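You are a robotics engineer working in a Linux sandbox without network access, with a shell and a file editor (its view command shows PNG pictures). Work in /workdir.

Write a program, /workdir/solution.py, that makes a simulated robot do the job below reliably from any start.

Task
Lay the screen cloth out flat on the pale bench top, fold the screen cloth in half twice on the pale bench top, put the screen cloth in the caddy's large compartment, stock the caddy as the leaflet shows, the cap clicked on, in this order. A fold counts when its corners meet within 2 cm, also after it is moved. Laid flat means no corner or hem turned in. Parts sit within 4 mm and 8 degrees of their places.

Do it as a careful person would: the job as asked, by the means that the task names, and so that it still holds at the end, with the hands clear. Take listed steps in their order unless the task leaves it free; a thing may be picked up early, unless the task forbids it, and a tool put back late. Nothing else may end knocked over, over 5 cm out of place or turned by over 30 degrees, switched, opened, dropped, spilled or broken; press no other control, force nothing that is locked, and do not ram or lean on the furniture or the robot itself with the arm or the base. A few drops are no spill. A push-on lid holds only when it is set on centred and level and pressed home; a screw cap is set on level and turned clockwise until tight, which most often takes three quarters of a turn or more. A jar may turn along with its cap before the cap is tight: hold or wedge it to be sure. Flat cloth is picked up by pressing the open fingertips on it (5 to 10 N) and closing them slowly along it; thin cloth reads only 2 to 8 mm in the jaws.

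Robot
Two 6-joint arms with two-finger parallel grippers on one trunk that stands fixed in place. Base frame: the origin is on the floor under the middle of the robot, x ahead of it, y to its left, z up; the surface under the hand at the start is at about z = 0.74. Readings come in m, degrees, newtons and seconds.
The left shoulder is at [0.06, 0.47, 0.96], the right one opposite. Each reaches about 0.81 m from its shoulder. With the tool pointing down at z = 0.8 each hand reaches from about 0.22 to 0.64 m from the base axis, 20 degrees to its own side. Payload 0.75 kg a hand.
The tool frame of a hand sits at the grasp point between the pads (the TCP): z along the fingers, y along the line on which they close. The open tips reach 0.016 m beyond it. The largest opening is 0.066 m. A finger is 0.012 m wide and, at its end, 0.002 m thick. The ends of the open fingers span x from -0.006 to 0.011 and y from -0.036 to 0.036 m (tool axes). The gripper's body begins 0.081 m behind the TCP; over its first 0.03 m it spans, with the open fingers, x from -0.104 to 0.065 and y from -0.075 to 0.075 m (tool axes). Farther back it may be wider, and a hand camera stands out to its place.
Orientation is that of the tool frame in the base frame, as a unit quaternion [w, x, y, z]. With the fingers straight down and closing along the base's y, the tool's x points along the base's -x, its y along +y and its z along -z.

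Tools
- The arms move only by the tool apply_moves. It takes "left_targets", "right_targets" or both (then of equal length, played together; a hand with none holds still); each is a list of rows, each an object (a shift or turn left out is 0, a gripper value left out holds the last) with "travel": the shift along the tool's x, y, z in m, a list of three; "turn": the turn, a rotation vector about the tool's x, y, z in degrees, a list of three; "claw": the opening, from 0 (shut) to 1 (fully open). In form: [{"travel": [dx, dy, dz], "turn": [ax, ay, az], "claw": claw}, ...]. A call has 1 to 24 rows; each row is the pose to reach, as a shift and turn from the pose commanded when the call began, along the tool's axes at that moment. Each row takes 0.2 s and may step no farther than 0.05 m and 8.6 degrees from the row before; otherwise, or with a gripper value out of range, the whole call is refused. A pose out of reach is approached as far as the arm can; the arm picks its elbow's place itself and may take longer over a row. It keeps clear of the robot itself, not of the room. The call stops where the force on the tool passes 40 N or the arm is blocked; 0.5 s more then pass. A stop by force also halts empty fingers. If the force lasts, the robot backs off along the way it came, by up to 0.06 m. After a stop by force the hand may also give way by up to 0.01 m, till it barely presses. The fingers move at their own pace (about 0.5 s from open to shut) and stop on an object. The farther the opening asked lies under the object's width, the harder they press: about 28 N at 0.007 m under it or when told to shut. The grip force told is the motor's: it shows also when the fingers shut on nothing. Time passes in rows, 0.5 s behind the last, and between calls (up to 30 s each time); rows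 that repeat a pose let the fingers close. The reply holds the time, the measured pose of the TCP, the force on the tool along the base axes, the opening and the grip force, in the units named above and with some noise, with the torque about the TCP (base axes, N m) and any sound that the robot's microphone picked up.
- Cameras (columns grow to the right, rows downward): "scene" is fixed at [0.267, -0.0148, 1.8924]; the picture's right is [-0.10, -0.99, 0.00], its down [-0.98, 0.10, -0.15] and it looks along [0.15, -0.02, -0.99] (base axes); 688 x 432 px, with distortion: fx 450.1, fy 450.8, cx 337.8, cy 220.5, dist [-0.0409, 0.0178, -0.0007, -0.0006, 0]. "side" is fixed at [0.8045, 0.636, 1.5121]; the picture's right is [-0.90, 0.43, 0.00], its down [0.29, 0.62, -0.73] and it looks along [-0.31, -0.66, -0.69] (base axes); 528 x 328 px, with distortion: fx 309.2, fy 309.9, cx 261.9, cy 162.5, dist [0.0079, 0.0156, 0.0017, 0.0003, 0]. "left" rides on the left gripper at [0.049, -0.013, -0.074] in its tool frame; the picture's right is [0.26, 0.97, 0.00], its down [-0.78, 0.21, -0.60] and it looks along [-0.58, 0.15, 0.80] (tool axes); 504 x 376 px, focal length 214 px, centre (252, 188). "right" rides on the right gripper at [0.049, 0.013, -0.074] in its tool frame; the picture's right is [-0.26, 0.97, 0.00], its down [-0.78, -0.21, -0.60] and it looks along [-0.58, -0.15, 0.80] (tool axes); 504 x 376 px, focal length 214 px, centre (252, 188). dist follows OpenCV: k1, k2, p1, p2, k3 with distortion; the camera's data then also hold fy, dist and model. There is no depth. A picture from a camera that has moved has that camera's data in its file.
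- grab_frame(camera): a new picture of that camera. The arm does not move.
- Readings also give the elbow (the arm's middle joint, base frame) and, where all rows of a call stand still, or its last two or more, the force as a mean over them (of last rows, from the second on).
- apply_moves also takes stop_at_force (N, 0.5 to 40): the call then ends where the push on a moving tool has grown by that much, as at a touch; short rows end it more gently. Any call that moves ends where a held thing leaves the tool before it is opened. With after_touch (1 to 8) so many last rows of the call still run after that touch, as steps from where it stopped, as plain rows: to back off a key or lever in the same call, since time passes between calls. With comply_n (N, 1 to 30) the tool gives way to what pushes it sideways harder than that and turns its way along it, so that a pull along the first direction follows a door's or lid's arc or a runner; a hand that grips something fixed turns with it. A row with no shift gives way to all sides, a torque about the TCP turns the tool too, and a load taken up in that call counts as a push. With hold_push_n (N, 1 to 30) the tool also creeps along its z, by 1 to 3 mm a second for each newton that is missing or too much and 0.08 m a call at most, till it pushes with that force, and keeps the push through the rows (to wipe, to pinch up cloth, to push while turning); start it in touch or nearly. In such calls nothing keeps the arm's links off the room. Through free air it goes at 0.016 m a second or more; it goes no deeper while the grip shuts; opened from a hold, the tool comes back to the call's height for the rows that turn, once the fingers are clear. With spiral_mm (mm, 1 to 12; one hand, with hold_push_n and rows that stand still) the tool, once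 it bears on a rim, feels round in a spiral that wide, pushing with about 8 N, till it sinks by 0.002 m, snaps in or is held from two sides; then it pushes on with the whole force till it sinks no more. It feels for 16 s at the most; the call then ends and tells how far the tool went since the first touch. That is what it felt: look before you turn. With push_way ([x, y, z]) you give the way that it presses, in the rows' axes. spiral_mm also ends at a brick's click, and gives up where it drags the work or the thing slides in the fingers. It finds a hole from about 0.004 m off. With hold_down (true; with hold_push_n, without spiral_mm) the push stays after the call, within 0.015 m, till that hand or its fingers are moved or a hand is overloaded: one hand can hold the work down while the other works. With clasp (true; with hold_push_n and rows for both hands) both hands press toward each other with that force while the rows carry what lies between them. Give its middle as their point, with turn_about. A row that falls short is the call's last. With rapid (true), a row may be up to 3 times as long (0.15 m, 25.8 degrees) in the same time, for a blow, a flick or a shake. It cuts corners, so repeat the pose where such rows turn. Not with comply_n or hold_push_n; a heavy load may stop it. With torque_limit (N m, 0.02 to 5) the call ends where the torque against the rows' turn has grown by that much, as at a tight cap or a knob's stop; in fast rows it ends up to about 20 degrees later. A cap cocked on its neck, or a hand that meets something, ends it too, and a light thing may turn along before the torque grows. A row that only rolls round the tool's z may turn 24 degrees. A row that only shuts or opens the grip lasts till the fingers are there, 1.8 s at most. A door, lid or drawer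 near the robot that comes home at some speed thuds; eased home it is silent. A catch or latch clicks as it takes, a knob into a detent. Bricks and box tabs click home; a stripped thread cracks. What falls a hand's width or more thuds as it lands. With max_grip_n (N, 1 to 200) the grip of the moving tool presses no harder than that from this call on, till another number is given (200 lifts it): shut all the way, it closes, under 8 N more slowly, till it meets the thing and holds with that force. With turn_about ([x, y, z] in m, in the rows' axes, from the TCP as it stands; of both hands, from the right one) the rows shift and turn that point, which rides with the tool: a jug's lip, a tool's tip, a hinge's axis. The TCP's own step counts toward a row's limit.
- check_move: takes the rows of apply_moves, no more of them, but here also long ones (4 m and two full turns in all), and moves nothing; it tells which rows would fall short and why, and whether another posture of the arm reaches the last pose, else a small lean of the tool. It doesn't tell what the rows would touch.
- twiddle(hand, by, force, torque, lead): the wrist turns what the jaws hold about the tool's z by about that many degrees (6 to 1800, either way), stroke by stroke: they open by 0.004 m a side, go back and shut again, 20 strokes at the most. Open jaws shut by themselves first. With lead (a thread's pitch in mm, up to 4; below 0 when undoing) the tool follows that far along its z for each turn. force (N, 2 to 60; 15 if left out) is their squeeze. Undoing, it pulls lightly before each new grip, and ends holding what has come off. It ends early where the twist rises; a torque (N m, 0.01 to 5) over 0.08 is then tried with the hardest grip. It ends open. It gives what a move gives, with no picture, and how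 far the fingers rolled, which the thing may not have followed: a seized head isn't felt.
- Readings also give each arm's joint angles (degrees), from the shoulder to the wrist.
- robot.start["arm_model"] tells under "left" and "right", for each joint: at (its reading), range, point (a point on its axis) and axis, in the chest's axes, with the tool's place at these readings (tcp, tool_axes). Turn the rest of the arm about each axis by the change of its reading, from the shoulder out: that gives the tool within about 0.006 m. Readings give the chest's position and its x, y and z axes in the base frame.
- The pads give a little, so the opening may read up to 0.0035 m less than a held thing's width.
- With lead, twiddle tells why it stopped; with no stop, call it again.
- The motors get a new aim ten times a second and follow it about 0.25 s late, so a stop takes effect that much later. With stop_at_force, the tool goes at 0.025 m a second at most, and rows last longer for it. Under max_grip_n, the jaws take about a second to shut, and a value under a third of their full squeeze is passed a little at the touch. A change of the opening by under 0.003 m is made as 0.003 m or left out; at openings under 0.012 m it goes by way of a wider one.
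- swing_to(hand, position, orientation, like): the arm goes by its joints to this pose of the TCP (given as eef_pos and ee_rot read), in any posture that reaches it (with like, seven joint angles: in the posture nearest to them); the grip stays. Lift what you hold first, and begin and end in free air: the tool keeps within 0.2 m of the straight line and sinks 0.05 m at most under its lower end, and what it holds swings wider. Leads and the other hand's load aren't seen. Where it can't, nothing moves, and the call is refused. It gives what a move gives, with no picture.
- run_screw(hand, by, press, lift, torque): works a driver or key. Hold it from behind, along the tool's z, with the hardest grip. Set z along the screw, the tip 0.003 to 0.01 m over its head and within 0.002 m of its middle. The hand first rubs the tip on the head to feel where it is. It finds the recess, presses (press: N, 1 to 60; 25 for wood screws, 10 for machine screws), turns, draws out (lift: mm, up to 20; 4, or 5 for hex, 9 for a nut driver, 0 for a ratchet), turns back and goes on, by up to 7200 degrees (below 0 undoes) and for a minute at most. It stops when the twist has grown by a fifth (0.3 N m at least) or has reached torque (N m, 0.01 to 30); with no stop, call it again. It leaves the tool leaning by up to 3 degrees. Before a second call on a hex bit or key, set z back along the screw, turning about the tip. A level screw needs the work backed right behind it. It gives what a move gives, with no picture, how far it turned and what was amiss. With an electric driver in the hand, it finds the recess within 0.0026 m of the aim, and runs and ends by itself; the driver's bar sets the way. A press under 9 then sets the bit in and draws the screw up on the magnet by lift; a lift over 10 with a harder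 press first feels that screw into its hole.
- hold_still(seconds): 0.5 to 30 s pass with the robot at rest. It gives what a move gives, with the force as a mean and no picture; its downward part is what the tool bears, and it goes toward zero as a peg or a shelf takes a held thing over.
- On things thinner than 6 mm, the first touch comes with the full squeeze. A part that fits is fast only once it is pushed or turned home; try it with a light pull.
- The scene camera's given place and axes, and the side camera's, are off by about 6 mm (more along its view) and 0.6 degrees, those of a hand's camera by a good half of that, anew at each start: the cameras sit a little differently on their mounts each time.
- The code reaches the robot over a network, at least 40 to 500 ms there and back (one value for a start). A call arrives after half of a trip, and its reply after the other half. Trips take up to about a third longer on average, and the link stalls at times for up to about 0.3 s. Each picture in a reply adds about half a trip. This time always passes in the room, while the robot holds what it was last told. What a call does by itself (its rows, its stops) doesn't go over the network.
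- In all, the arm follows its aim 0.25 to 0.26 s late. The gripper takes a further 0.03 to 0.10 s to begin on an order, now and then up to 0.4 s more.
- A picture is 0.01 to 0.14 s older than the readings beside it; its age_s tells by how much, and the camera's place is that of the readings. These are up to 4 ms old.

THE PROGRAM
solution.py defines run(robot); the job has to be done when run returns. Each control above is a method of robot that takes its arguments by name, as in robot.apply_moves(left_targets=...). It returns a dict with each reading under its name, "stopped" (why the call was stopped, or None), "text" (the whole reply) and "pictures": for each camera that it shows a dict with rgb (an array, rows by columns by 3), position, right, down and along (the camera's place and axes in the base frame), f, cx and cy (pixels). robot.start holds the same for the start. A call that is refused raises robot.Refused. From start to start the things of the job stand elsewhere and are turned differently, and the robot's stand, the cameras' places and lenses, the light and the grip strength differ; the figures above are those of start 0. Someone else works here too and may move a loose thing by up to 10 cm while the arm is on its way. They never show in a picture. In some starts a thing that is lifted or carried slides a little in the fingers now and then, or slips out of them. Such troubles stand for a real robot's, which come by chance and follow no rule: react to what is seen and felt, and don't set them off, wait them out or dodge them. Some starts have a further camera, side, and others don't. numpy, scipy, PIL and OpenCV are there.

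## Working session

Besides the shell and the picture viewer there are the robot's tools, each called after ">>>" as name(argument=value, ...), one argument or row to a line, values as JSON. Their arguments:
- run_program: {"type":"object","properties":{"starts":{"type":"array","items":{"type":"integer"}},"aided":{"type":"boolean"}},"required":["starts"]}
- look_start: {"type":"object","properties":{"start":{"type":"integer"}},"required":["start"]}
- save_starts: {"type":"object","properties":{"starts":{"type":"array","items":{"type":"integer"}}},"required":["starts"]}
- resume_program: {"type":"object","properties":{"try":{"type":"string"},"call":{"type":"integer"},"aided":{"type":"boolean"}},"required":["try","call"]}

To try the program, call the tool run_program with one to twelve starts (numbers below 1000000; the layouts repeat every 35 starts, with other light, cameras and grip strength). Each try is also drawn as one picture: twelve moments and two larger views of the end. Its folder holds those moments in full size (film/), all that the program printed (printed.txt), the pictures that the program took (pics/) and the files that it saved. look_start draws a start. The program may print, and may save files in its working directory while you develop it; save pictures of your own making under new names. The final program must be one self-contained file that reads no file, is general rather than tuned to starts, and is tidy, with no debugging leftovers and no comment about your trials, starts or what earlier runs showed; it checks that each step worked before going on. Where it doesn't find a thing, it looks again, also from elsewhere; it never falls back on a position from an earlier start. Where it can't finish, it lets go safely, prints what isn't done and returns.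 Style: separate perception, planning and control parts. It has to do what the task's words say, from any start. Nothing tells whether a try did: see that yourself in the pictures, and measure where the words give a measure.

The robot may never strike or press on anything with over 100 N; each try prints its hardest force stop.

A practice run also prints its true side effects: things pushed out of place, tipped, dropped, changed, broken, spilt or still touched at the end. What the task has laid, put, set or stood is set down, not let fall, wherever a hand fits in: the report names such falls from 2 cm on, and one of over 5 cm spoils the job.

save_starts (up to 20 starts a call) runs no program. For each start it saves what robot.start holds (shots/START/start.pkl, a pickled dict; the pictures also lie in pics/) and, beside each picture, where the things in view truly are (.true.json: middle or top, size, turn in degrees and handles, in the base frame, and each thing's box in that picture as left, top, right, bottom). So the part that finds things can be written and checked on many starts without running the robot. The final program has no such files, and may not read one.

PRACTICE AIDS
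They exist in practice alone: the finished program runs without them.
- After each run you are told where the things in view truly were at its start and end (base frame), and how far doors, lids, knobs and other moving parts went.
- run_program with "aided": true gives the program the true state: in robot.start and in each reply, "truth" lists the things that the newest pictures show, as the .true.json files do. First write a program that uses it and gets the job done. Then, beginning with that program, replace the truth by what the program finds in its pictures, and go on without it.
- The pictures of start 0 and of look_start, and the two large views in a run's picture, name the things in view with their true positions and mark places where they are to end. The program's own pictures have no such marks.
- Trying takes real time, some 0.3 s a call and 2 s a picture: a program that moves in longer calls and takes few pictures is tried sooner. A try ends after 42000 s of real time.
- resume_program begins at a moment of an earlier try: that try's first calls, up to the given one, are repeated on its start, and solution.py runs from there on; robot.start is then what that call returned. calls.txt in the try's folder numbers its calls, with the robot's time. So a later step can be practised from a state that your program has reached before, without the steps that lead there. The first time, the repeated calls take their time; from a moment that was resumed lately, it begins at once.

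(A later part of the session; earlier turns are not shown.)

>>> resume_program(
  try="022_start0",
  call=173,
  aided=true,
)

```text
start 0: the program ran to its end; ended at 442 s after 30 calls; force stops 0; side effects: none; picture: runs/023_start0/film.png
truly, at the start (base frame, m): screen cloth middle [0.488, 0.124, 0.759], its own corners [[0.597, 0.109, 0.745], [0.553, 0.144, 0.741], [0.482, 0.215, 0.745], [0.432, -0.009, 0.767]], 31% lying open; pale bench top top [0.645, -0.14, 0.74], turned 90.0 degrees; caddy's large compartment top [0.464, -0.435, 0.744], turned -90.0 degrees; screen cleaner middle [0.41, 0.305, 0.799], turned 159.0 degrees; dusting brush middle [0.33, 0.185, 0.8], turned -90.0 degrees; swab tube middle [0.348, 0.106, 0.789], turned -46.0 degrees; air bulb middle [0.304, -0.095, 0.801], turned -39.0 degrees; pump cap middle [0.425, 0.205, 0.755], turned 130.0 degrees; supplies tray middle [0.33, 0.18, 0.749], turned -90.0 degrees
truly, at the end (base frame, m): screen cloth middle [0.406, -0.016, 0.75], its own corners [[0.479, -0.045, 0.753], [0.468, -0.079, 0.741], [0.42, 0.006, 0.741], [0.517, 0.024, 0.75]], 28% lying open; pale bench top top [0.645, -0.14, 0.74], turned 90.0 degrees; caddy's large compartment top [0.464, -0.435, 0.744], turned -90.0 degrees; screen cleaner middle [0.41, 0.305, 0.799], turned 159.0 degrees; dusting brush middle [0.33, 0.194, 0.8], turned -96.0 degrees; swab tube middle [0.56, 0.362, 0.785], turned -6.0 degrees; air bulb middle [0.344, -0.62, 0.801], turned -124.0 degrees; pump cap middle [0.425, 0.205, 0.755], turned 130.0 degrees; supplies tray middle [0.33, 0.189, 0.749], turned -90.0 degrees
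apart 0.04860126357212377 0.024493025732832626 [3.13328373174204, 15.733106291914616, 21.49807466807708]
shut t 392.6 real 97 tip [ 0.4296 -0.0855  0.7447] err [ 2.7618 -2.3627  4.7386] w 0.0019 F [-4.4  4.9  3.7]   [[0.554, -0.136, 0.741], [0.313, -0.15, 0.744], [0.285, -0.131, 0.746], [0.578, -0.113, 0.743]] 0.47
exposed corners [[0.533, -0.133, 0.741], [0.342, -0.138, 0.745], [0.286, -0.131, 0.746], [0.576, -0.113, 0.746]] gaps [191.0, 247.0, 48.0, 56.0, 235.0, 291.0]
shut t 401.9 real 120 tip [ 0.4311 -0.1116  0.7439] err [3.7124 3.5257 5.9288] w 0.0006 F [-3.  -2.1  6.9]   [[0.53, -0.133, 0.742], [0.356, -0.141, 0.744], [0.301, -0.14, 0.746], [0.572, -0.116, 0.745]] 0.48
back corners [[0.538, -0.133, 0.741], [0.349, -0.144, 0.745], [0.3, -0.14, 0.746], [0.572, -0.116, 0.745]] gaps [189.0, 238.0, 38.0, 49.0, 225.0, 273.0]
shut t 412.3 real 153 tip [ 0.4289 -0.0105  0.7445] err [ 3.3834 -3.0834  6.4991] w 0.0022 F [-3.9  4.1  6.5]   [[0.539, -0.132, 0.741], [0.347, -0.142, 0.744], [0.299, -0.136, 0.745], [0.573, -0.114, 0.745]] 0.46
both corners [[0.539, -0.132, 0.741], [0.347, -0.142, 0.744], [0.299, -0.136, 0.745], [0.573, -0.114, 0.745]] gaps [192.0, 240.0, 39.0, 48.0, 228.0, 275.0]
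reach {'left': 6.2, 'right': 24.0} apart 0.087
hang corners [[0.523, -0.051, 0.741], [0.5, -0.063, 0.744], [0.438, 0.005, 0.742], [0.541, -0.054, 0.741]] gaps [26.0, 102.0, 18.0, 92.0, 42.0, 119.0]
CHECKPOINT qhang call 190 t 417.0
reach {'left': 12.4, 'right': 11.7} apart 0.087
laid corners [[0.479, -0.044, 0.753], [0.47, -0.077, 0.741], [0.42, 0.006, 0.741], [0.516, 0.022, 0.754]] gaps [36.0, 78.0, 76.0, 97.0, 110.0, 98.0]
CHECKPOINT qlaid call 194 t 422.7
open corners [[0.48, -0.044, 0.753], [0.47, -0.077, 0.741], [0.42, 0.006, 0.741], [0.516, 0.024, 0.751]] gaps [37.0, 79.0, 77.0, 97.0, 111.0, 98.0]
area 0.022560603726950457 {'name': 'screen cloth', 'centre': [0.406, -0.016, 0.75], 'corners': [[0.319, 0.015, 0.767], [0.34, -0.112, 0.745], [0.468, -0.079, 0.741], [0.452, 0.072, 0.755]], 'top_z': 0.779, 'own_corners': [[0.479, -0.045, 0.753], [0.468, -0.079, 0.741], [0.42, 0.006, 0.741], [0.517, 0.024, 0.75]], 'lies_open': 0.28}
q corners [[0.479, -0.045, 0.753], [0.468, -0.079, 0.741], [0.42, 0.006, 0.741], [0.517, 0.024, 0.75]] gaps [38.0, 79.0, 79.0, 98.0, 114.0, 99.0]
CHECKPOINT q call 203 t 442.0
```

```bash
cd /workdir/dev; python3 show.py last 's0*' 4 400; grep -v "^{'name\|^area" $(ls -d ../runs/* | tail -1)/printed.txt | head -7 | cut -c1-170
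```

```text
apart 0.04860126357212377 0.024493025732832626 [3.13328373174204, 15.733106291914616, 21.49807466807708]
shut t 392.6 real 97 tip [ 0.4296 -0.0855  0.7447] err [ 2.7618 -2.3627  4.7386] w 0.0019 F [-4.4  4.9  3.7]   [[0.554, -0.136, 0.741], [0.313, -0.15, 0.744], [0.285, -0.
exposed corners [[0.533, -0.133, 0.741], [0.342, -0.138, 0.745], [0.286, -0.131, 0.746], [0.576, -0.113, 0.746]] gaps [191.0, 247.0, 48.0, 56.0, 235.0, 291.0]
shut t 401.9 real 120 tip [ 0.4311 -0.1116  0.7439] err [3.7124 3.5257 5.9288] w 0.0006 F [-3.  -2.1  6.9]   [[0.53, -0.133, 0.742], [0.356, -0.141, 0.744], [0.301, -0.14
back corners [[0.538, -0.133, 0.741], [0.349, -0.144, 0.745], [0.3, -0.14, 0.746], [0.572, -0.116, 0.745]] gaps [189.0, 238.0, 38.0, 49.0, 225.0, 273.0]
shut t 412.3 real 153 tip [ 0.4289 -0.0105  0.7445] err [ 3.3834 -3.0834  6.4991] w 0.0022 F [-3.9  4.1  6.5]   [[0.539, -0.132, 0.741], [0.347, -0.142, 0.744], [0.299, -
both corners [[0.539, -0.132, 0.741], [0.347, -0.142, 0.744], [0.299, -0.136, 0.745], [0.573, -0.114, 0.745]] gaps [192.0, 240.0, 39.0, 48.0, 228.0, 275.0]
```

View /workdir/view/a.png

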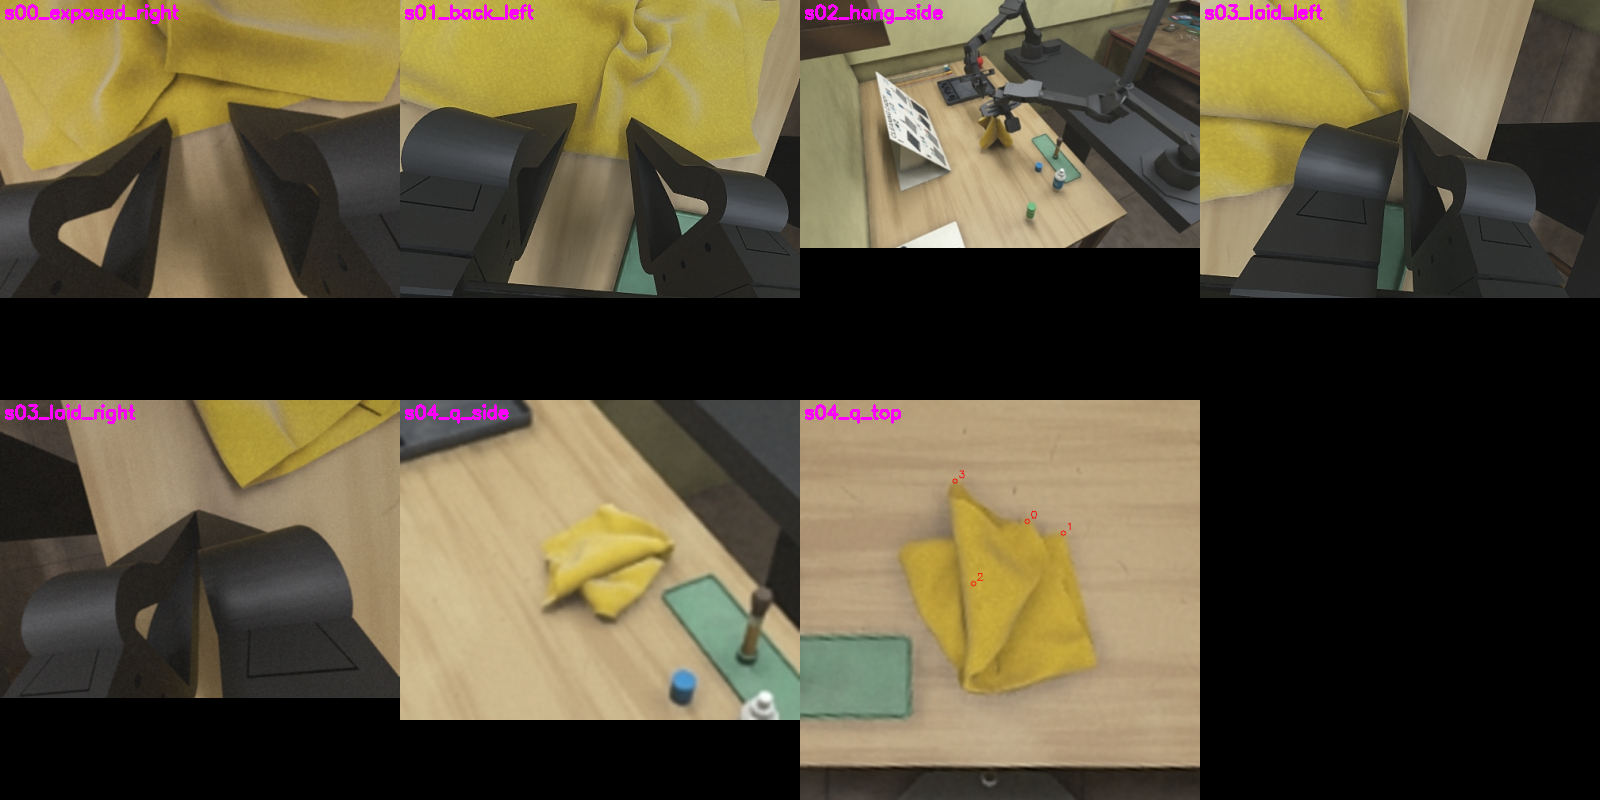

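```bash
cd /workdir/dev; python3 - <<'EOF'
s=open('x.py').read()
s=s.replace("""    rig.play({s:[w.pose(w.inner,z,v) for z,v in zip(zs,ws)] for s,w in W.items()},{s:ws for s in W})
    for s in W: say(rig,'shut',s)""","""    rig.play({s:[w.pose(w.inner,z,v,0,min(w.tilt,np.degrees(np.arcsin(STEP_UP/max(v,0.01))))) for z,v in zip(zs,ws)] for s,w in W.items()},{s:ws for s in W})
    for s in W: say(rig,'shut',s)""")
s=s.replace("LEAN={'left':0,'right':0}","LEAN={'left':0,'right':0}; STEP_UP=0.003")
s=s.replace("W=wall_pair(rig,{'left':m-u*L/2+v*(Wd/2-0.022),'right':m-u*L/2-v*(Wd/2-0.022)},a,S,inside=0.036,opening=0.046,tilt=10)\n    wall_take(rig,W);","W=wall_pair(rig,{'left':m-u*L/2+v*(Wd/2-0.024),'right':m-u*L/2-v*(Wd/2-0.035)},a,S,inside=0.05,opening=0.058,tilt=8)\n    wall_take(rig,W,rows=12,press=0.006);")
s=s.replace("wall_go(rig,W,[(x,y,0.74,0,10),(x,y,0.77,0,10),(x+0.05","wall_go(rig,W,[(x,y,0.74,0,8),(x,y,0.785,0,8)]); report(rig,'up'); snap(rig,'up',SIDES)\n    wall_go(rig,W,[(x,y,0.785,0,8),(x+0.05")
s=s.replace("tx,ty=e[0]+0.03,y","tx,ty=e[0]+0.042,y").replace("ws=np.linspace(0,0.046,9)[1:]; m=np.array([x,y])","ws=np.linspace(0,0.058,9)[1:]; m=np.array([x,y])")
s=s.replace("(0.28,y,1.02,t,0),(0.34,y,0.995,t,0),(0.38,y,0.975,t,0),(0.52,y,0.84,t,0)]","(0.28,y,1.02,t,0),(0.29,y,0.995,t,0),(0.36,y,0.97,t,0),(0.52,y,0.825,t,0)]").replace("[(0.52,y,0.84,t,0),(tx+0.11,y,0.85,t,0),(tx+0.05,y,0.81,t,0)","[(0.52,y,0.825,t,0),(tx+0.10,y,0.84,t,0),(tx+0.05,y,0.81,t,0)")
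open('x.py','w').write(s)
EOF
cat > e16.py <<'EOF'
def run(robot):
    rig=begin(robot,'022_start0/half.pkl')
    zfold(rig,see_cloth(rig.look('scene')),solids0()[:3])
EOF
python3 build.py dbg.py x.py e16.py
```

```text
(no output)
```

>>> resume_program(
  try="022_start0",
  call=173,
  aided=true,
)

```text
start 0: the program ran to its end; ended at 432 s after 28 calls; force stops 1, the hardest at 42 N; side effects: none; picture: runs/024_start0/film.png
truly, at the start (base frame, m): screen cloth middle [0.488, 0.124, 0.759], its own corners [[0.597, 0.109, 0.745], [0.553, 0.144, 0.741], [0.482, 0.215, 0.745], [0.432, -0.009, 0.767]], 31% lying open; pale bench top top [0.645, -0.14, 0.74], turned 90.0 degrees; caddy's large compartment top [0.464, -0.435, 0.744], turned -90.0 degrees; screen cleaner middle [0.41, 0.305, 0.799], turned 159.0 degrees; dusting brush middle [0.33, 0.185, 0.8], turned -90.0 degrees; swab tube middle [0.348, 0.106, 0.789], turned -46.0 degrees; air bulb middle [0.304, -0.095, 0.801], turned -39.0 degrees; pump cap middle [0.425, 0.205, 0.755], turned 130.0 degrees; supplies tray middle [0.33, 0.18, 0.749], turned -90.0 degrees
truly, at the end (base frame, m): screen cloth middle [0.424, -0.059, 0.743], its own corners [[0.572, -0.121, 0.742], [0.282, -0.134, 0.747], [0.283, -0.129, 0.742], [0.576, -0.114, 0.741]], 50% lying open; pale bench top top [0.645, -0.14, 0.74], turned 90.0 degrees; caddy's large compartment top [0.464, -0.435, 0.744], turned -90.0 degrees; screen cleaner middle [0.41, 0.305, 0.799], turned 159.0 degrees; dusting brush middle [0.33, 0.185, 0.8], turned -90.0 degrees; swab tube middle [0.56, 0.362, 0.785], turned -6.0 degrees; air bulb middle [0.344, -0.62, 0.801], turned -124.0 degrees; pump cap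 middle [0.425, 0.205, 0.755], turned 130.0 degrees; supplies tray middle [0.33, 0.18, 0.749], turned -90.0 degrees
frame [ 0.4267 -0.0603] 0.29843185424804686 0.1456377258300781 1.3140032291412354
wall pair [(-89, 30), (-89, -15)]
NOTE call 178 apply_moves stopped in row 7 (right hand): the force on the tool passed its limit at 42 N (the readings are from after the stop); the commanded pose is now the measured one
shut t 390.7 real 13 tip [ 0.2976 -0.0175  0.7423] err [0. 0. 0.] w 0.0486 F [-0.2  0.3  2.1] stopped in row 7 (right hand): the force on the tool passed its limit at 42 N (the readings are from after the stop); the commanded pose is now the measured one  [[0.572, -0.121, 0.742], [0.283, -0.135, 0.748], [0.284, -0.13, 0.744], [0.576, -0.114, 0.741]] 0.5
shut t 390.7 real 13 tip [ 0.3    -0.0994  0.7412] err [0. 0. 0.] w 0.0522 F [1.4 3.5 3.4] stopped in row 7 (right hand): the force on the tool passed its limit at 42 N (the readings are from after the stop); the commanded pose is now the measured one  [[0.572, -0.121, 0.742], [0.283, -0.135, 0.748], [0.284, -0.13, 0.744], [0.576, -0.114, 0.741]] 0.5
up corners [[0.572, -0.121, 0.742], [0.282, -0.134, 0.747], [0.283, -0.129, 0.742], [0.576, -0.114, 0.741]] gaps [290.0, 289.0, 8.0, 7.0, 295.0, 293.0]
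hang corners [[0.572, -0.121, 0.742], [0.282, -0.134, 0.747], [0.283, -0.129, 0.742], [0.576, -0.114, 0.741]] gaps [290.0, 289.0, 8.0, 7.0, 295.0, 293.0]
laid corners [[0.572, -0.121, 0.742], [0.282, -0.134, 0.747], [0.283, -0.129, 0.742], [0.576, -0.114, 0.741]] gaps [290.0, 289.0, 8.0, 7.0, 295.0, 293.0]
CHECKPOINT qlaid call 187 t 404.3
over corners [[0.572, -0.121, 0.742], [0.282, -0.134, 0.747], [0.283, -0.129, 0.742], [0.576, -0.114, 0.741]] gaps [290.0, 289.0, 8.0, 7.0, 295.0, 293.0]
CHECKPOINT qover call 191 t 409.5
open corners [[0.572, -0.121, 0.742], [0.282, -0.134, 0.747], [0.283, -0.129, 0.742], [0.576, -0.114, 0.741]] gaps [290.0, 289.0, 8.0, 7.0, 295.0, 293.0]
area 0.041627916120678066 {'name': 'screen cloth', 'centre': [0.424, -0.059, 0.743], 'corners': [[0.274, 0.011, 0.751], [0.282, -0.134, 0.747], [0.572, -0.121, 0.742], [0.567, 0.004, 0.741]], 'top_z': 0.768, 'own_corners': [[0.572, -0.121, 0.742], [0.282, -0.134, 0.747], [0.283, -0.129, 0.742], [0.576, -0.114, 0.741]], 'lies_open': 0.5}
q corners [[0.572, -0.121, 0.742], [0.282, -0.134, 0.747], [0.283, -0.129, 0.742], [0.576, -0.114, 0.741]] gaps [290.0, 289.0, 8.0, 7.0, 295.0, 293.0]
CHECKPOINT q call 201 t 431.6
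```

```bash
cd /workdir/dev; python3 show.py last 's0*' 4 400; grep -v "^{'name\|^area" $(ls -d ../runs/* | tail -1)/printed.txt | head -5 | cut -c1-200
```

```text
frame [ 0.4267 -0.0603] 0.29843185424804686 0.1456377258300781 1.3140032291412354
wall pair [(-89, 30), (-89, -15)]
NOTE call 178 apply_moves stopped in row 7 (right hand): the force on the tool passed its limit at 42 N (the readings are from after the stop); the commanded pose is now the measured one
shut t 390.7 real 13 tip [ 0.2976 -0.0175  0.7423] err [0. 0. 0.] w 0.0486 F [-0.2  0.3  2.1] stopped in row 7 (right hand): the force on the tool passed its limit at 42 N (the readings are from after
shut t 390.7 real 13 tip [ 0.3    -0.0994  0.7412] err [0. 0. 0.] w 0.0522 F [1.4 3.5 3.4] stopped in row 7 (right hand): the force on the tool passed its limit at 42 N (the readings are from after th
```

View /workdir/view/a.png

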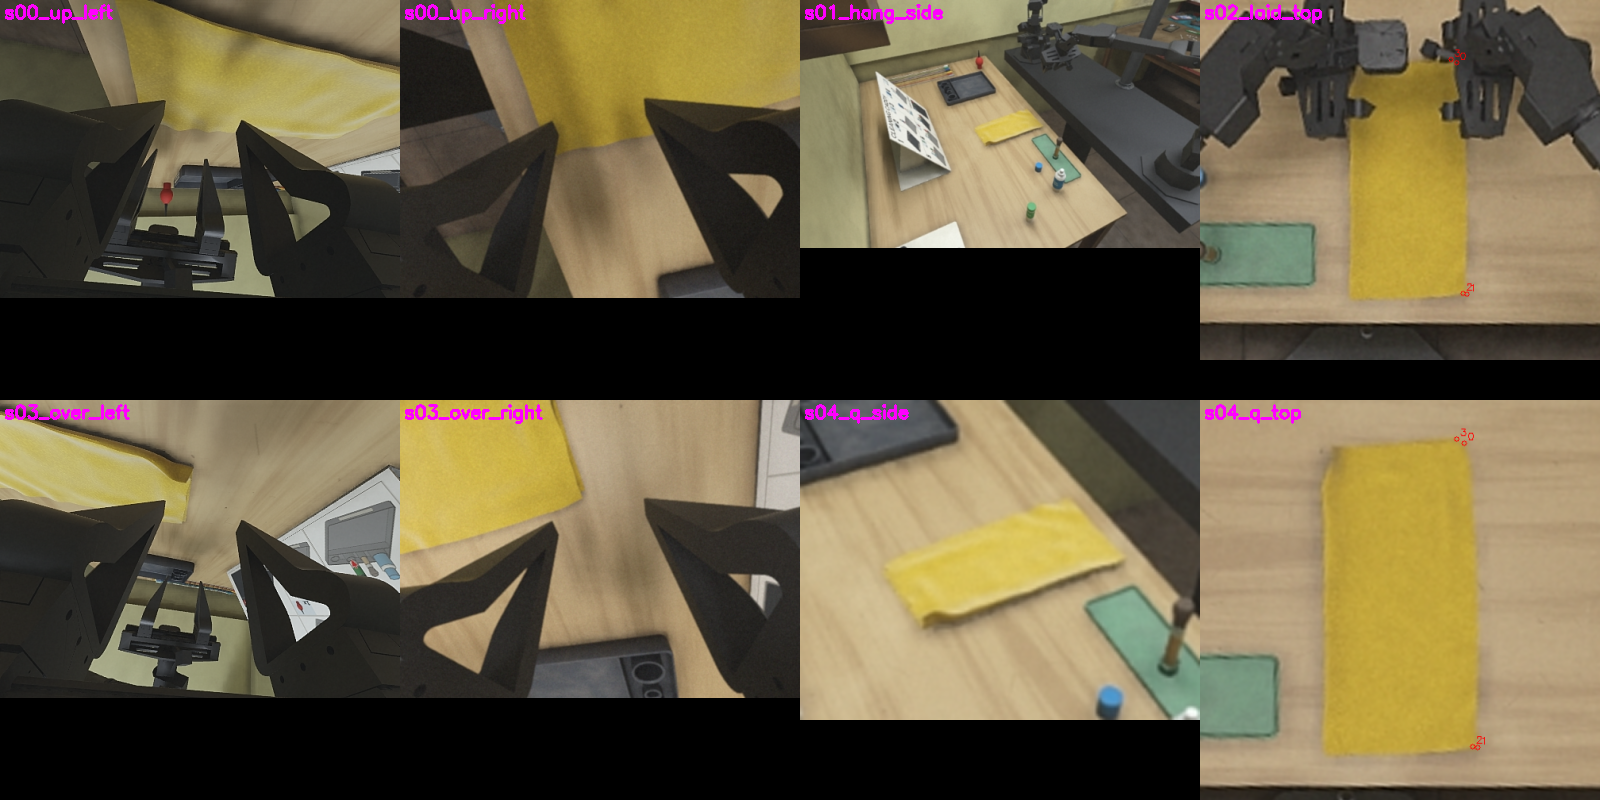

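```bash
cd /workdir/dev; sed -i "s/b\[2\]})>0.012:/b[2]})>0.04:/; s/wall_take(rig,W,rows=12,press=0.006)/wall_take(rig,W,rows=12,press=0.004)/" x.py; sed -i "s/; snap(rig,'up',SIDES)/; snap(rig,'up',['right'])/" x.py; python3 build.py dbg.py x.py e16.py
```

```text
(no output)
```

>>> resume_program(
  try="022_start0",
  call=173,
  aided=true,
)

```text
start 0: the program ran to its end; ended at 431 s after 27 calls; force stops 1, the hardest at 40 N; side effects: none; picture: runs/025_start0/film.png
truly, at the start (base frame, m): screen cloth middle [0.488, 0.124, 0.759], its own corners [[0.597, 0.109, 0.745], [0.553, 0.144, 0.741], [0.482, 0.215, 0.745], [0.432, -0.009, 0.767]], 31% lying open; pale bench top top [0.645, -0.14, 0.74], turned 90.0 degrees; caddy's large compartment top [0.464, -0.435, 0.744], turned -90.0 degrees; screen cleaner middle [0.41, 0.305, 0.799], turned 159.0 degrees; dusting brush middle [0.33, 0.185, 0.8], turned -90.0 degrees; swab tube middle [0.348, 0.106, 0.789], turned -46.0 degrees; air bulb middle [0.304, -0.095, 0.801], turned -39.0 degrees; pump cap middle [0.425, 0.205, 0.755], turned 130.0 degrees; supplies tray middle [0.33, 0.18, 0.749], turned -90.0 degrees
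truly, at the end (base frame, m): screen cloth middle [0.424, -0.059, 0.743], its own corners [[0.571, -0.121, 0.742], [0.282, -0.135, 0.748], [0.282, -0.13, 0.743], [0.576, -0.114, 0.741]], 50% lying open; pale bench top top [0.645, -0.14, 0.74], turned 90.0 degrees; caddy's large compartment top [0.464, -0.435, 0.744], turned -90.0 degrees; screen cleaner middle [0.41, 0.305, 0.799], turned 159.0 degrees; dusting brush middle [0.33, 0.185, 0.8], turned -90.0 degrees; swab tube middle [0.56, 0.362, 0.785], turned -6.0 degrees; air bulb middle [0.344, -0.62, 0.801], turned -124.0 degrees; pump cap middle [0.425, 0.205, 0.755], turned 130.0 degrees; supplies tray middle [0.33, 0.18, 0.749], turned -90.0 degrees
frame [ 0.4267 -0.0603] 0.29843185424804686 0.1456377258300781 1.3140032291412354
wall pair [(-89, 40), (-89, -15)]
NOTE call 178 apply_moves stopped in row 7 (left hand): the force on the tool passed its limit at 40 N (the readings are from after the stop); the commanded pose is now the measured one
shut t 390.7 real 14 tip [ 0.2981 -0.0163  0.7428] err [0. 0. 0.] w 0.0486 F [-0.1  0.6  3.1] stopped in row 7 (left hand): the force on the tool passed its limit at 40 N (the readings are from after the stop); the commanded pose is now the measured one  [[0.571, -0.122, 0.742], [0.278, -0.134, 0.747], [0.28, -0.129, 0.743], [0.576, -0.114, 0.741]] 0.5
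shut t 390.7 real 14 tip [ 0.2979 -0.1002  0.741 ] err [0. 0. 0.] w 0.0477 F [ 1.1  3.1 -0.2] stopped in row 7 (left hand): the force on the tool passed its limit at 40 N (the readings are from after the stop); the commanded pose is now the measured one  [[0.571, -0.122, 0.742], [0.278, -0.134, 0.747], [0.28, -0.129, 0.743], [0.576, -0.114, 0.741]] 0.5
up corners [[0.571, -0.121, 0.742], [0.282, -0.135, 0.748], [0.282, -0.13, 0.743], [0.576, -0.114, 0.741]] gaps [289.0, 289.0, 9.0, 7.0, 295.0, 294.0]
hang corners [[0.571, -0.121, 0.742], [0.282, -0.135, 0.748], [0.282, -0.13, 0.743], [0.576, -0.114, 0.741]] gaps [289.0, 289.0, 9.0, 7.0, 295.0, 294.0]
laid corners [[0.571, -0.121, 0.742], [0.282, -0.135, 0.748], [0.282, -0.13, 0.743], [0.576, -0.114, 0.741]] gaps [289.0, 289.0, 9.0, 7.0, 295.0, 294.0]
CHECKPOINT qlaid call 186 t 403.7
over corners [[0.571, -0.121, 0.742], [0.282, -0.135, 0.748], [0.282, -0.13, 0.743], [0.576, -0.114, 0.741]] gaps [289.0, 289.0, 9.0, 7.0, 295.0, 294.0]
CHECKPOINT qover call 190 t 408.3
open corners [[0.571, -0.121, 0.742], [0.282, -0.135, 0.748], [0.282, -0.13, 0.743], [0.576, -0.114, 0.741]] gaps [289.0, 289.0, 9.0, 7.0, 295.0, 294.0]
area 0.04160615967221659 {'name': 'screen cloth', 'centre': [0.424, -0.059, 0.743], 'corners': [[0.274, 0.011, 0.751], [0.282, -0.135, 0.748], [0.571, -0.121, 0.742], [0.567, 0.004, 0.741]], 'top_z': 0.768, 'own_corners': [[0.571, -0.121, 0.742], [0.282, -0.135, 0.748], [0.282, -0.13, 0.743], [0.576, -0.114, 0.741]], 'lies_open': 0.5}
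q corners [[0.571, -0.121, 0.742], [0.282, -0.135, 0.748], [0.282, -0.13, 0.743], [0.576, -0.114, 0.741]] gaps [289.0, 289.0, 9.0, 7.0, 295.0, 294.0]
CHECKPOINT q call 200 t 430.6
```

```bash
cd /workdir/dev; python3 show.py last 's0*' 4 380
```

```text
(no output)
```

View /workdir/view/a.png

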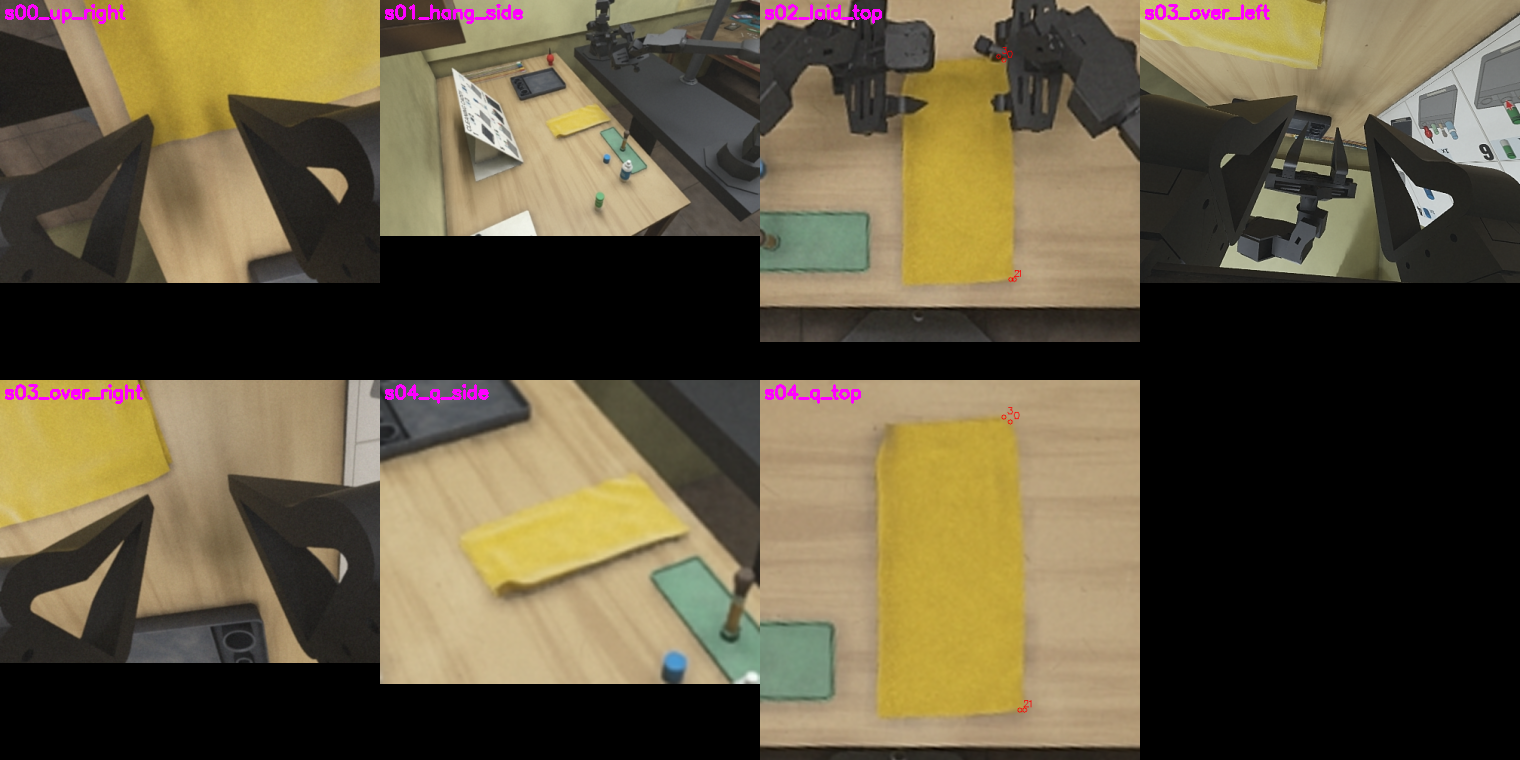

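```bash
cd /workdir/dev; cat > e17.py <<'EOF'
def run(robot):
    rig=begin(robot,'022_start0/half.pkl'); o=see_cloth(rig.look('scene')); S=solids0()[:3]
    m,L,Wd,a=frame(o); u,v=direction(a),direction(a+90)
    W=wall_pair(rig,{'left':m-u*L/2+v*(Wd/2-0.024),'right':m-u*L/2-v*(Wd/2-0.035)},a,S,inside=0.05,opening=0.058,tilt=3)
    def pr(tag): print(tag,[(np.round(1000*(rig.arms[s].pose.tip-rig.arms[s].goal.tip),1).tolist(),rig.arms[s].width,rig.arms[s].force.tolist()) for s in SIDES],cs(rig)[1:3])
    rig.travel({s:w.pose(w.inner,0.88,w.opening).shifted([0,-0.03*MIRROR[s],0]) for s,w in W.items()},openings={s:w.opening for s,w in W.items()})
    rig.glide({s:w.pose(w.inner,0.755,w.opening) for s,w in W.items()},0.15); pr('above')
    for z in (0.744,0.74,0.737):
        rig.glide({s:w.pose(w.inner,z,w.opening) for s,w in W.items()},0.03); pr(z)
    ws=np.linspace(0.058,0,13)[1:]
    for part in (ws[:1],ws[1:2],ws[2:4],ws[4:7],ws[7:]):
        rig.play({s:[w.pose(w.inner,0.737,q,0,min(10,np.degrees(np.arcsin(0.003/max(q,0.01))))) for q in part] for s,w in W.items()},{s:part for s in W}); pr(round(part[-1],3))
        if len(part)==3: snap(rig,'mid',SIDES)
    rig.glide({s:w.pose(w.inner,0.79,0,0,8) for s,w in W.items()},0.1); pr('up'); snap(rig,'up',SIDES)
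    checkpoint(rig,'up',W={s:vars(w) for s,w in W.items()},a=a)
EOF
python3 build.py dbg.py x.py e17.py
```

```text
(no output)
```

>>> resume_program(
  try="022_start0",
  call=173,
  aided=true,
)

```text
start 0: the program ran to its end; ended at 406 s after 18 calls; force stops 0; side effects: screen cloth is still touched; picture: runs/026_start0/film.png
truly, at the start (base frame, m): screen cloth middle [0.488, 0.124, 0.759], its own corners [[0.597, 0.109, 0.745], [0.553, 0.144, 0.741], [0.482, 0.215, 0.745], [0.432, -0.009, 0.767]], 31% lying open; pale bench top top [0.645, -0.14, 0.74], turned 90.0 degrees; caddy's large compartment top [0.464, -0.435, 0.744], turned -90.0 degrees; screen cleaner middle [0.41, 0.305, 0.799], turned 159.0 degrees; dusting brush middle [0.33, 0.185, 0.8], turned -90.0 degrees; swab tube middle [0.348, 0.106, 0.789], turned -46.0 degrees; air bulb middle [0.304, -0.095, 0.801], turned -39.0 degrees; pump cap middle [0.425, 0.205, 0.755], turned 130.0 degrees; supplies tray middle [0.33, 0.18, 0.749], turned -90.0 degrees
truly, at the end (base frame, m): screen cloth middle [0.425, -0.058, 0.757], its own corners [[0.563, -0.126, 0.742], [0.321, -0.13, 0.799], [0.325, -0.122, 0.798], [0.569, -0.118, 0.741]], 42% lying open; pale bench top top [0.645, -0.14, 0.74], turned 90.0 degrees; caddy's large compartment top [0.464, -0.435, 0.744], turned -90.0 degrees; screen cleaner middle [0.41, 0.305, 0.799], turned 159.0 degrees; dusting brush middle [0.33, 0.185, 0.8], turned -90.0 degrees; swab tube middle [0.56, 0.362, 0.785], turned -6.0 degrees; air bulb middle [0.344, -0.62, 0.801], turned -124.0 degrees; pump cap middle [0.425, 0.205, 0.755], turned 130.0 degrees; supplies tray middle [0.33, 0.18, 0.749], turned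 -90.0 degrees; cleaning caddy middle [0.5, -0.435, 0.758], turned -90.0 degrees
wall pair [(91, -30), (-89, -20)]
above [([1.0, 1.5, 1.2], 0.0582, [-2.4, 3.9, 3.1]), ([0.7, -0.6, -1.8], 0.0579, [-2.5, -3.3, 2.1])] [[283, -135, 747], [282, -130, 745]]
0.744 [([1.2, 1.0, 0.0], 0.0582, [-2.8, 5.3, 2.6]), ([1.1, 0.6, 0.2], 0.0579, [-2.4, -1.8, 3.0])] [[283, -135, 747], [282, -130, 745]]
0.74 [([1.9, 0.1, 1.3], 0.0582, [-3.3, 5.4, 5.9]), ([0.8, 0.3, 0.3], 0.0579, [-2.6, -4.5, 6.1])] [[283, -135, 747], [282, -130, 745]]
0.737 [([2.4, -0.4, 4.3], 0.0582, [-3.9, 9.9, 13.7]), ([1.1, 0.6, 3.3], 0.0582, [-4.9, -8.8, 14.9])] [[283, -135, 747], [282, -130, 745]]
0.053 [([0.2, -2.8, 4.3], 0.0538, [-5.7, 10.5, 11.7]), ([-2.3, 0.9, 3.0], 0.0541, [-7.3, -9.2, 13.6])] [[282, -135, 747], [282, -130, 745]]
0.048 [([-3.2, -3.1, 4.1], 0.0486, [-7.1, 10.3, 13.9]), ([-6.0, 1.2, 2.7], 0.049, [-8.0, -8.8, 13.1])] [[280, -134, 747], [281, -129, 743]]
0.039 [([-5.5, -5.3, 4.6], 0.0371, [-4.1, 5.2, 8.1]), ([-8.4, 2.7, 2.9], 0.0374, [-10.6, -10.6, 21.5])] [[280, -131, 750], [280, -128, 748]]
0.024 [([0.1, -3.1, 4.7], 0.0227, [1.2, -0.6, 1.3]), ([0.7, 1.0, 4.0], 0.0224, [1.2, 1.7, 0.6])] [[298, -130, 752], [301, -126, 749]]
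0.0 [([-3.5, -6.3, 5.8], 0.0051, [-4.6, 4.6, 6.9]), ([-1.8, 4.4, 4.6], 0.0042, [-5.2, -4.4, 9.5])] [[320, -127, 751], [323, -120, 750]]
up [([-0.5, -2.7, 0.6], 0.0045, [0.0, -0.3, -4.9]), ([-1.0, 1.2, -0.2], 0.0038, [-0.5, 0.0, -3.3])] [[322, -130, 799], [325, -122, 798]]
CHECKPOINT up call 191 t 406.2
```

```bash
cd /workdir/dev; python3 show.py last 's0*' 4 380
```

```text
(no output)
```

View /workdir/view/a.png

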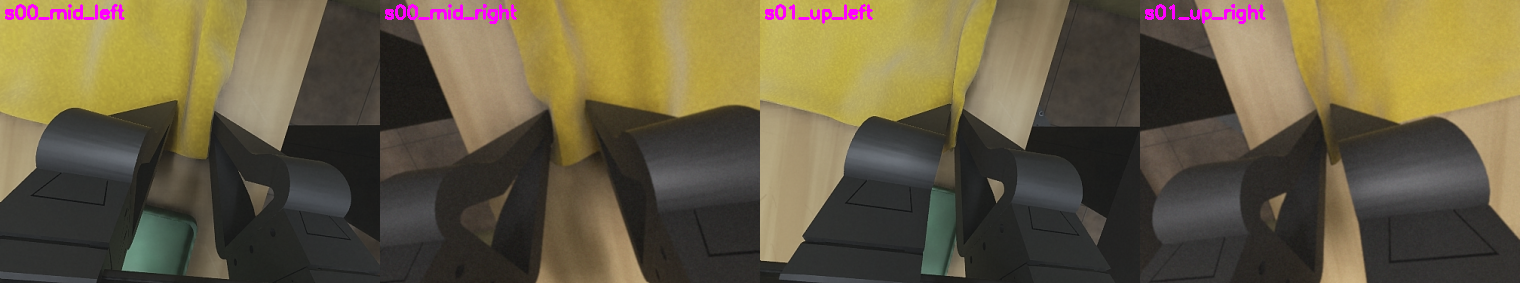

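```bash
cd /workdir/dev; cat >> x.py <<'EOF'
def load_walls(path):
    d=pickle.load(open('/workdir/runs/'+path,'rb')); W={}
    for s,v in d['W'].items(): W[s]=Wall.__new__(Wall); W[s].__dict__.update(v)
    return W,d
EOF
cat > e18.py <<'EOF'
def run(robot):
    rig=begin(robot,'026_start0/up.pkl'); W,d=load_walls('026_start0/up.pkl'); t=-d['a']; x,y=np.mean([w.inner for w in W.values()],0)
    wall_go(rig,W,[(x,y,0.79,0,8),(x+0.05,y,0.93,t,0),(x+0.02,y,1.02,t,0),(0.28,y,1.02,t,0)]); rig.take(rig.robot.hold_still(seconds=0.5)); report(rig,'hang'); snap(rig,'hang',['side'])
    wall_go(rig,W,[(0.28,y,1.02,t,0),(0.29,y,1.0,t,0),(0.36,y,0.975,t,0),(0.52,y,0.83,t,0)]); report(rig,'laid'); top(rig,'laid',lo=(0.2,-0.3),hi=(0.65,0.2),cell=0.001)
    C=corners(rig); e=C[np.argsort(C[:,2])[:2]].mean(0); tx=e[0]+0.045
    wall_go(rig,W,[(0.52,y,0.83,t,0),(tx+0.10,y,0.84,t,0),(tx+0.05,y,0.81,t,0),(tx+0.01,y,0.77,t,0),(tx,y,0.755,t,0)]); report(rig,'over'); snap(rig,'over',['left','right'])
    checkpoint(rig,'over',W={s:vars(w) for s,w in W.items()},t=t,y=y,tx=tx)
    ws=np.linspace(0,0.058,9)[1:]; m=np.array([x,y])
    rig.play({s:[w.pose(np.array([tx,y])+rot_z(t)[:2,:2]@(w.inner-m),0.749,q,t,0) for q in np.r_[0,0,ws]] for s,w in W.items()},{s:np.r_[0,0,ws] for s in W}); report(rig,'open'); snap(rig,'open',['right'])
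    rig.glide({s:rig.arms[s].goal.shifted([0,-0.02*MIRROR[s],0.12]) for s in SIDES},0.1)
    home(rig); zoom(rig,'q'); report(rig,'q'); checkpoint(rig,'q')
EOF
python3 build.py dbg.py x.py e18.py
```

```text
(no output)
```

>>> resume_program(
  try="026_start0",
  call=191,
  aided=true,
)

```text
start 0: the program ran to its end; ended at 443 s after 19 calls; force stops 0; side effects: none; picture: runs/027_start0/film.png
truly, at the start (base frame, m): screen cloth middle [0.488, 0.124, 0.759], its own corners [[0.597, 0.109, 0.745], [0.553, 0.144, 0.741], [0.482, 0.215, 0.745], [0.432, -0.009, 0.767]], 31% lying open; pale bench top top [0.645, -0.14, 0.74], turned 90.0 degrees; caddy's large compartment top [0.464, -0.435, 0.744], turned -90.0 degrees; screen cleaner middle [0.41, 0.305, 0.799], turned 159.0 degrees; dusting brush middle [0.33, 0.185, 0.8], turned -90.0 degrees; swab tube middle [0.348, 0.106, 0.789], turned -46.0 degrees; air bulb middle [0.304, -0.095, 0.801], turned -39.0 degrees; pump cap middle [0.425, 0.205, 0.755], turned 130.0 degrees; supplies tray middle [0.33, 0.18, 0.749], turned -90.0 degrees
truly, at the end (base frame, m): screen cloth middle [0.38, -0.058, 0.749], its own corners [[0.315, -0.134, 0.743], [0.325, -0.124, 0.745], [0.331, -0.122, 0.754], [0.296, -0.12, 0.744]], 26% lying open; pale bench top top [0.645, -0.14, 0.74], turned 90.0 degrees; caddy's large compartment top [0.464, -0.435, 0.744], turned -90.0 degrees; screen cleaner middle [0.41, 0.305, 0.799], turned 159.0 degrees; dusting brush middle [0.33, 0.185, 0.8], turned -90.0 degrees; swab tube middle [0.56, 0.362, 0.785], turned -6.0 degrees; air bulb middle [0.344, -0.62, 0.801], turned -124.0 degrees; pump cap middle [0.425, 0.205, 0.755], turned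 130.0 degrees; supplies tray middle [0.33, 0.18, 0.749], turned -90.0 degrees
hang corners [[0.301, -0.106, 0.768], [0.277, -0.127, 1.028], [0.28, -0.119, 1.027], [0.289, -0.098, 0.752]] gaps [262.0, 260.0, 22.0, 9.0, 278.0, 276.0]
laid corners [[0.317, -0.129, 0.743], [0.513, -0.126, 0.838], [0.516, -0.118, 0.837], [0.299, -0.113, 0.743]] gaps [218.0, 220.0, 24.0, 9.0, 234.0, 237.0]
over corners [[0.315, -0.132, 0.744], [0.346, -0.13, 0.767], [0.349, -0.122, 0.766], [0.297, -0.118, 0.744]] gaps [39.0, 42.0, 23.0, 9.0, 55.0, 57.0]
CHECKPOINT over call 200 t 420.8
open corners [[0.315, -0.134, 0.743], [0.325, -0.124, 0.746], [0.33, -0.12, 0.756], [0.296, -0.12, 0.744]] gaps [14.0, 24.0, 24.0, 12.0, 29.0, 36.0]
area 0.020877539379740906 {'name': 'screen cloth', 'centre': [0.38, -0.058, 0.749], 'corners': [[0.328, 0.011, 0.764], [0.296, -0.12, 0.744], [0.456, -0.128, 0.753], [0.439, 0.02, 0.764]], 'top_z': 0.773, 'own_corners': [[0.315, -0.134, 0.743], [0.325, -0.124, 0.745], [0.331, -0.122, 0.754], [0.296, -0.12, 0.744]], 'lies_open': 0.26}
q corners [[0.315, -0.134, 0.743], [0.325, -0.124, 0.745], [0.331, -0.122, 0.754], [0.296, -0.12, 0.744]] gaps [14.0, 23.0, 24.0, 11.0, 29.0, 36.0]
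CHECKPOINT q call 210 t 442.9
```

```bash
cd /workdir/dev; python3 show.py last 's0*' 4 380
```

```text
(no output)
```

View /workdir/view/a.png

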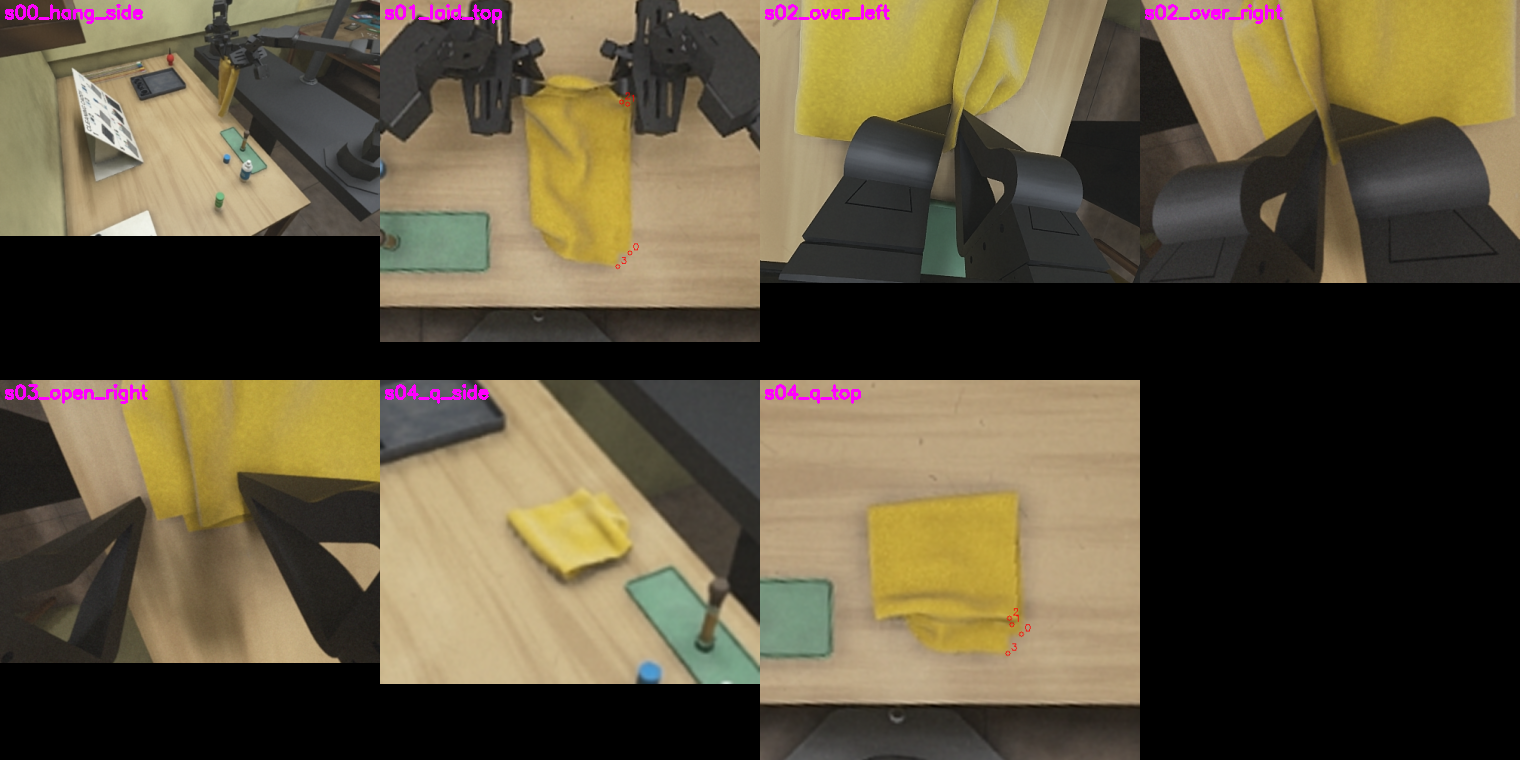

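```bash
cd /workdir/dev; cat > e19.py <<'EOF'
def run(robot):
    rig=begin(robot,'022_start0/half.pkl'); o=see_cloth(rig.look('scene'))
    m,L,Wd,a=frame(o); u=direction(a-90); O=m-u*Wd/2; h=a-90; s='left'
    po=P(O+0.022*u,0.74,hand_axes(h,30))
    rig.travel({s:po.shifted(0.12*UP)},openings={s:0.05}); rig.move(s,po.shifted(0.03*UP)); shut(rig,s,po,0.05,0.001,rows=10,h=0.03); report(rig,'shut')
    go=lambda keys: rig.play({s:[P(r[:2],r[2],leaning(s,r[:2],r[3],0)@rot_y(r[4])) for r in filled_in(keys)]})
    x,y=po.tip[:2]; print(np.abs(leaning(s,O,h,0)@rot_y(30)-po.axes).max(),np.abs(leaning(s,O,h,0)@rot_y(-30)-po.axes).max())
    k=30 if np.abs(leaning(s,O,h,0)@rot_y(30)-po.axes).max()<0.01 else -30
    go([(x,y,0.74,h,k),(x,y-0.01,0.80,h,k),(x,y-0.03,0.88,h,k/2),(x-0.05,y-0.03,0.96,h,0),(0.29,y-0.03,0.96,h,0)]); rig.take(rig.robot.hold_still(seconds=0.5)); report(rig,'hang')
    v=View(rig.robot.grab_frame(camera='side')['pictures']['side']); c=v.project(np.array([0.29,y-0.03,0.86])).astype(int)
    Image.fromarray(cv2.resize(v.rgb[max(0,c[1]-50):c[1]+50,max(0,c[0]-60):c[0]+60],None,fx=4,fy=4,interpolation=cv2.INTER_CUBIC)).save('s00_hang.png'); NP[0]+=1; snap(rig,'hang',['left'])
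    checkpoint(rig,'hang',y=y,h=h,k=k)
    z=0.96-(corners(rig)[:,2].min()-0.741); print('touch at',z)
    go([(0.29,y-0.03,0.96,h,0),(0.30,y-0.03,z+0.008,h,0),(0.36,y-0.03,z-0.012,h,0),(0.51,y-0.01,0.77,h,k*0.6),(0.53,y-0.01,0.757,h,k*0.7)]); report(rig,'laid'); snap(rig,'laid',['left'])
    rig.grip({s:0.03},rows=1); home(rig,[s]); zoom(rig,'q'); report(rig,'q'); checkpoint(rig,'q')
EOF
python3 build.py dbg.py x.py e19.py
```

```text
(no output)
```

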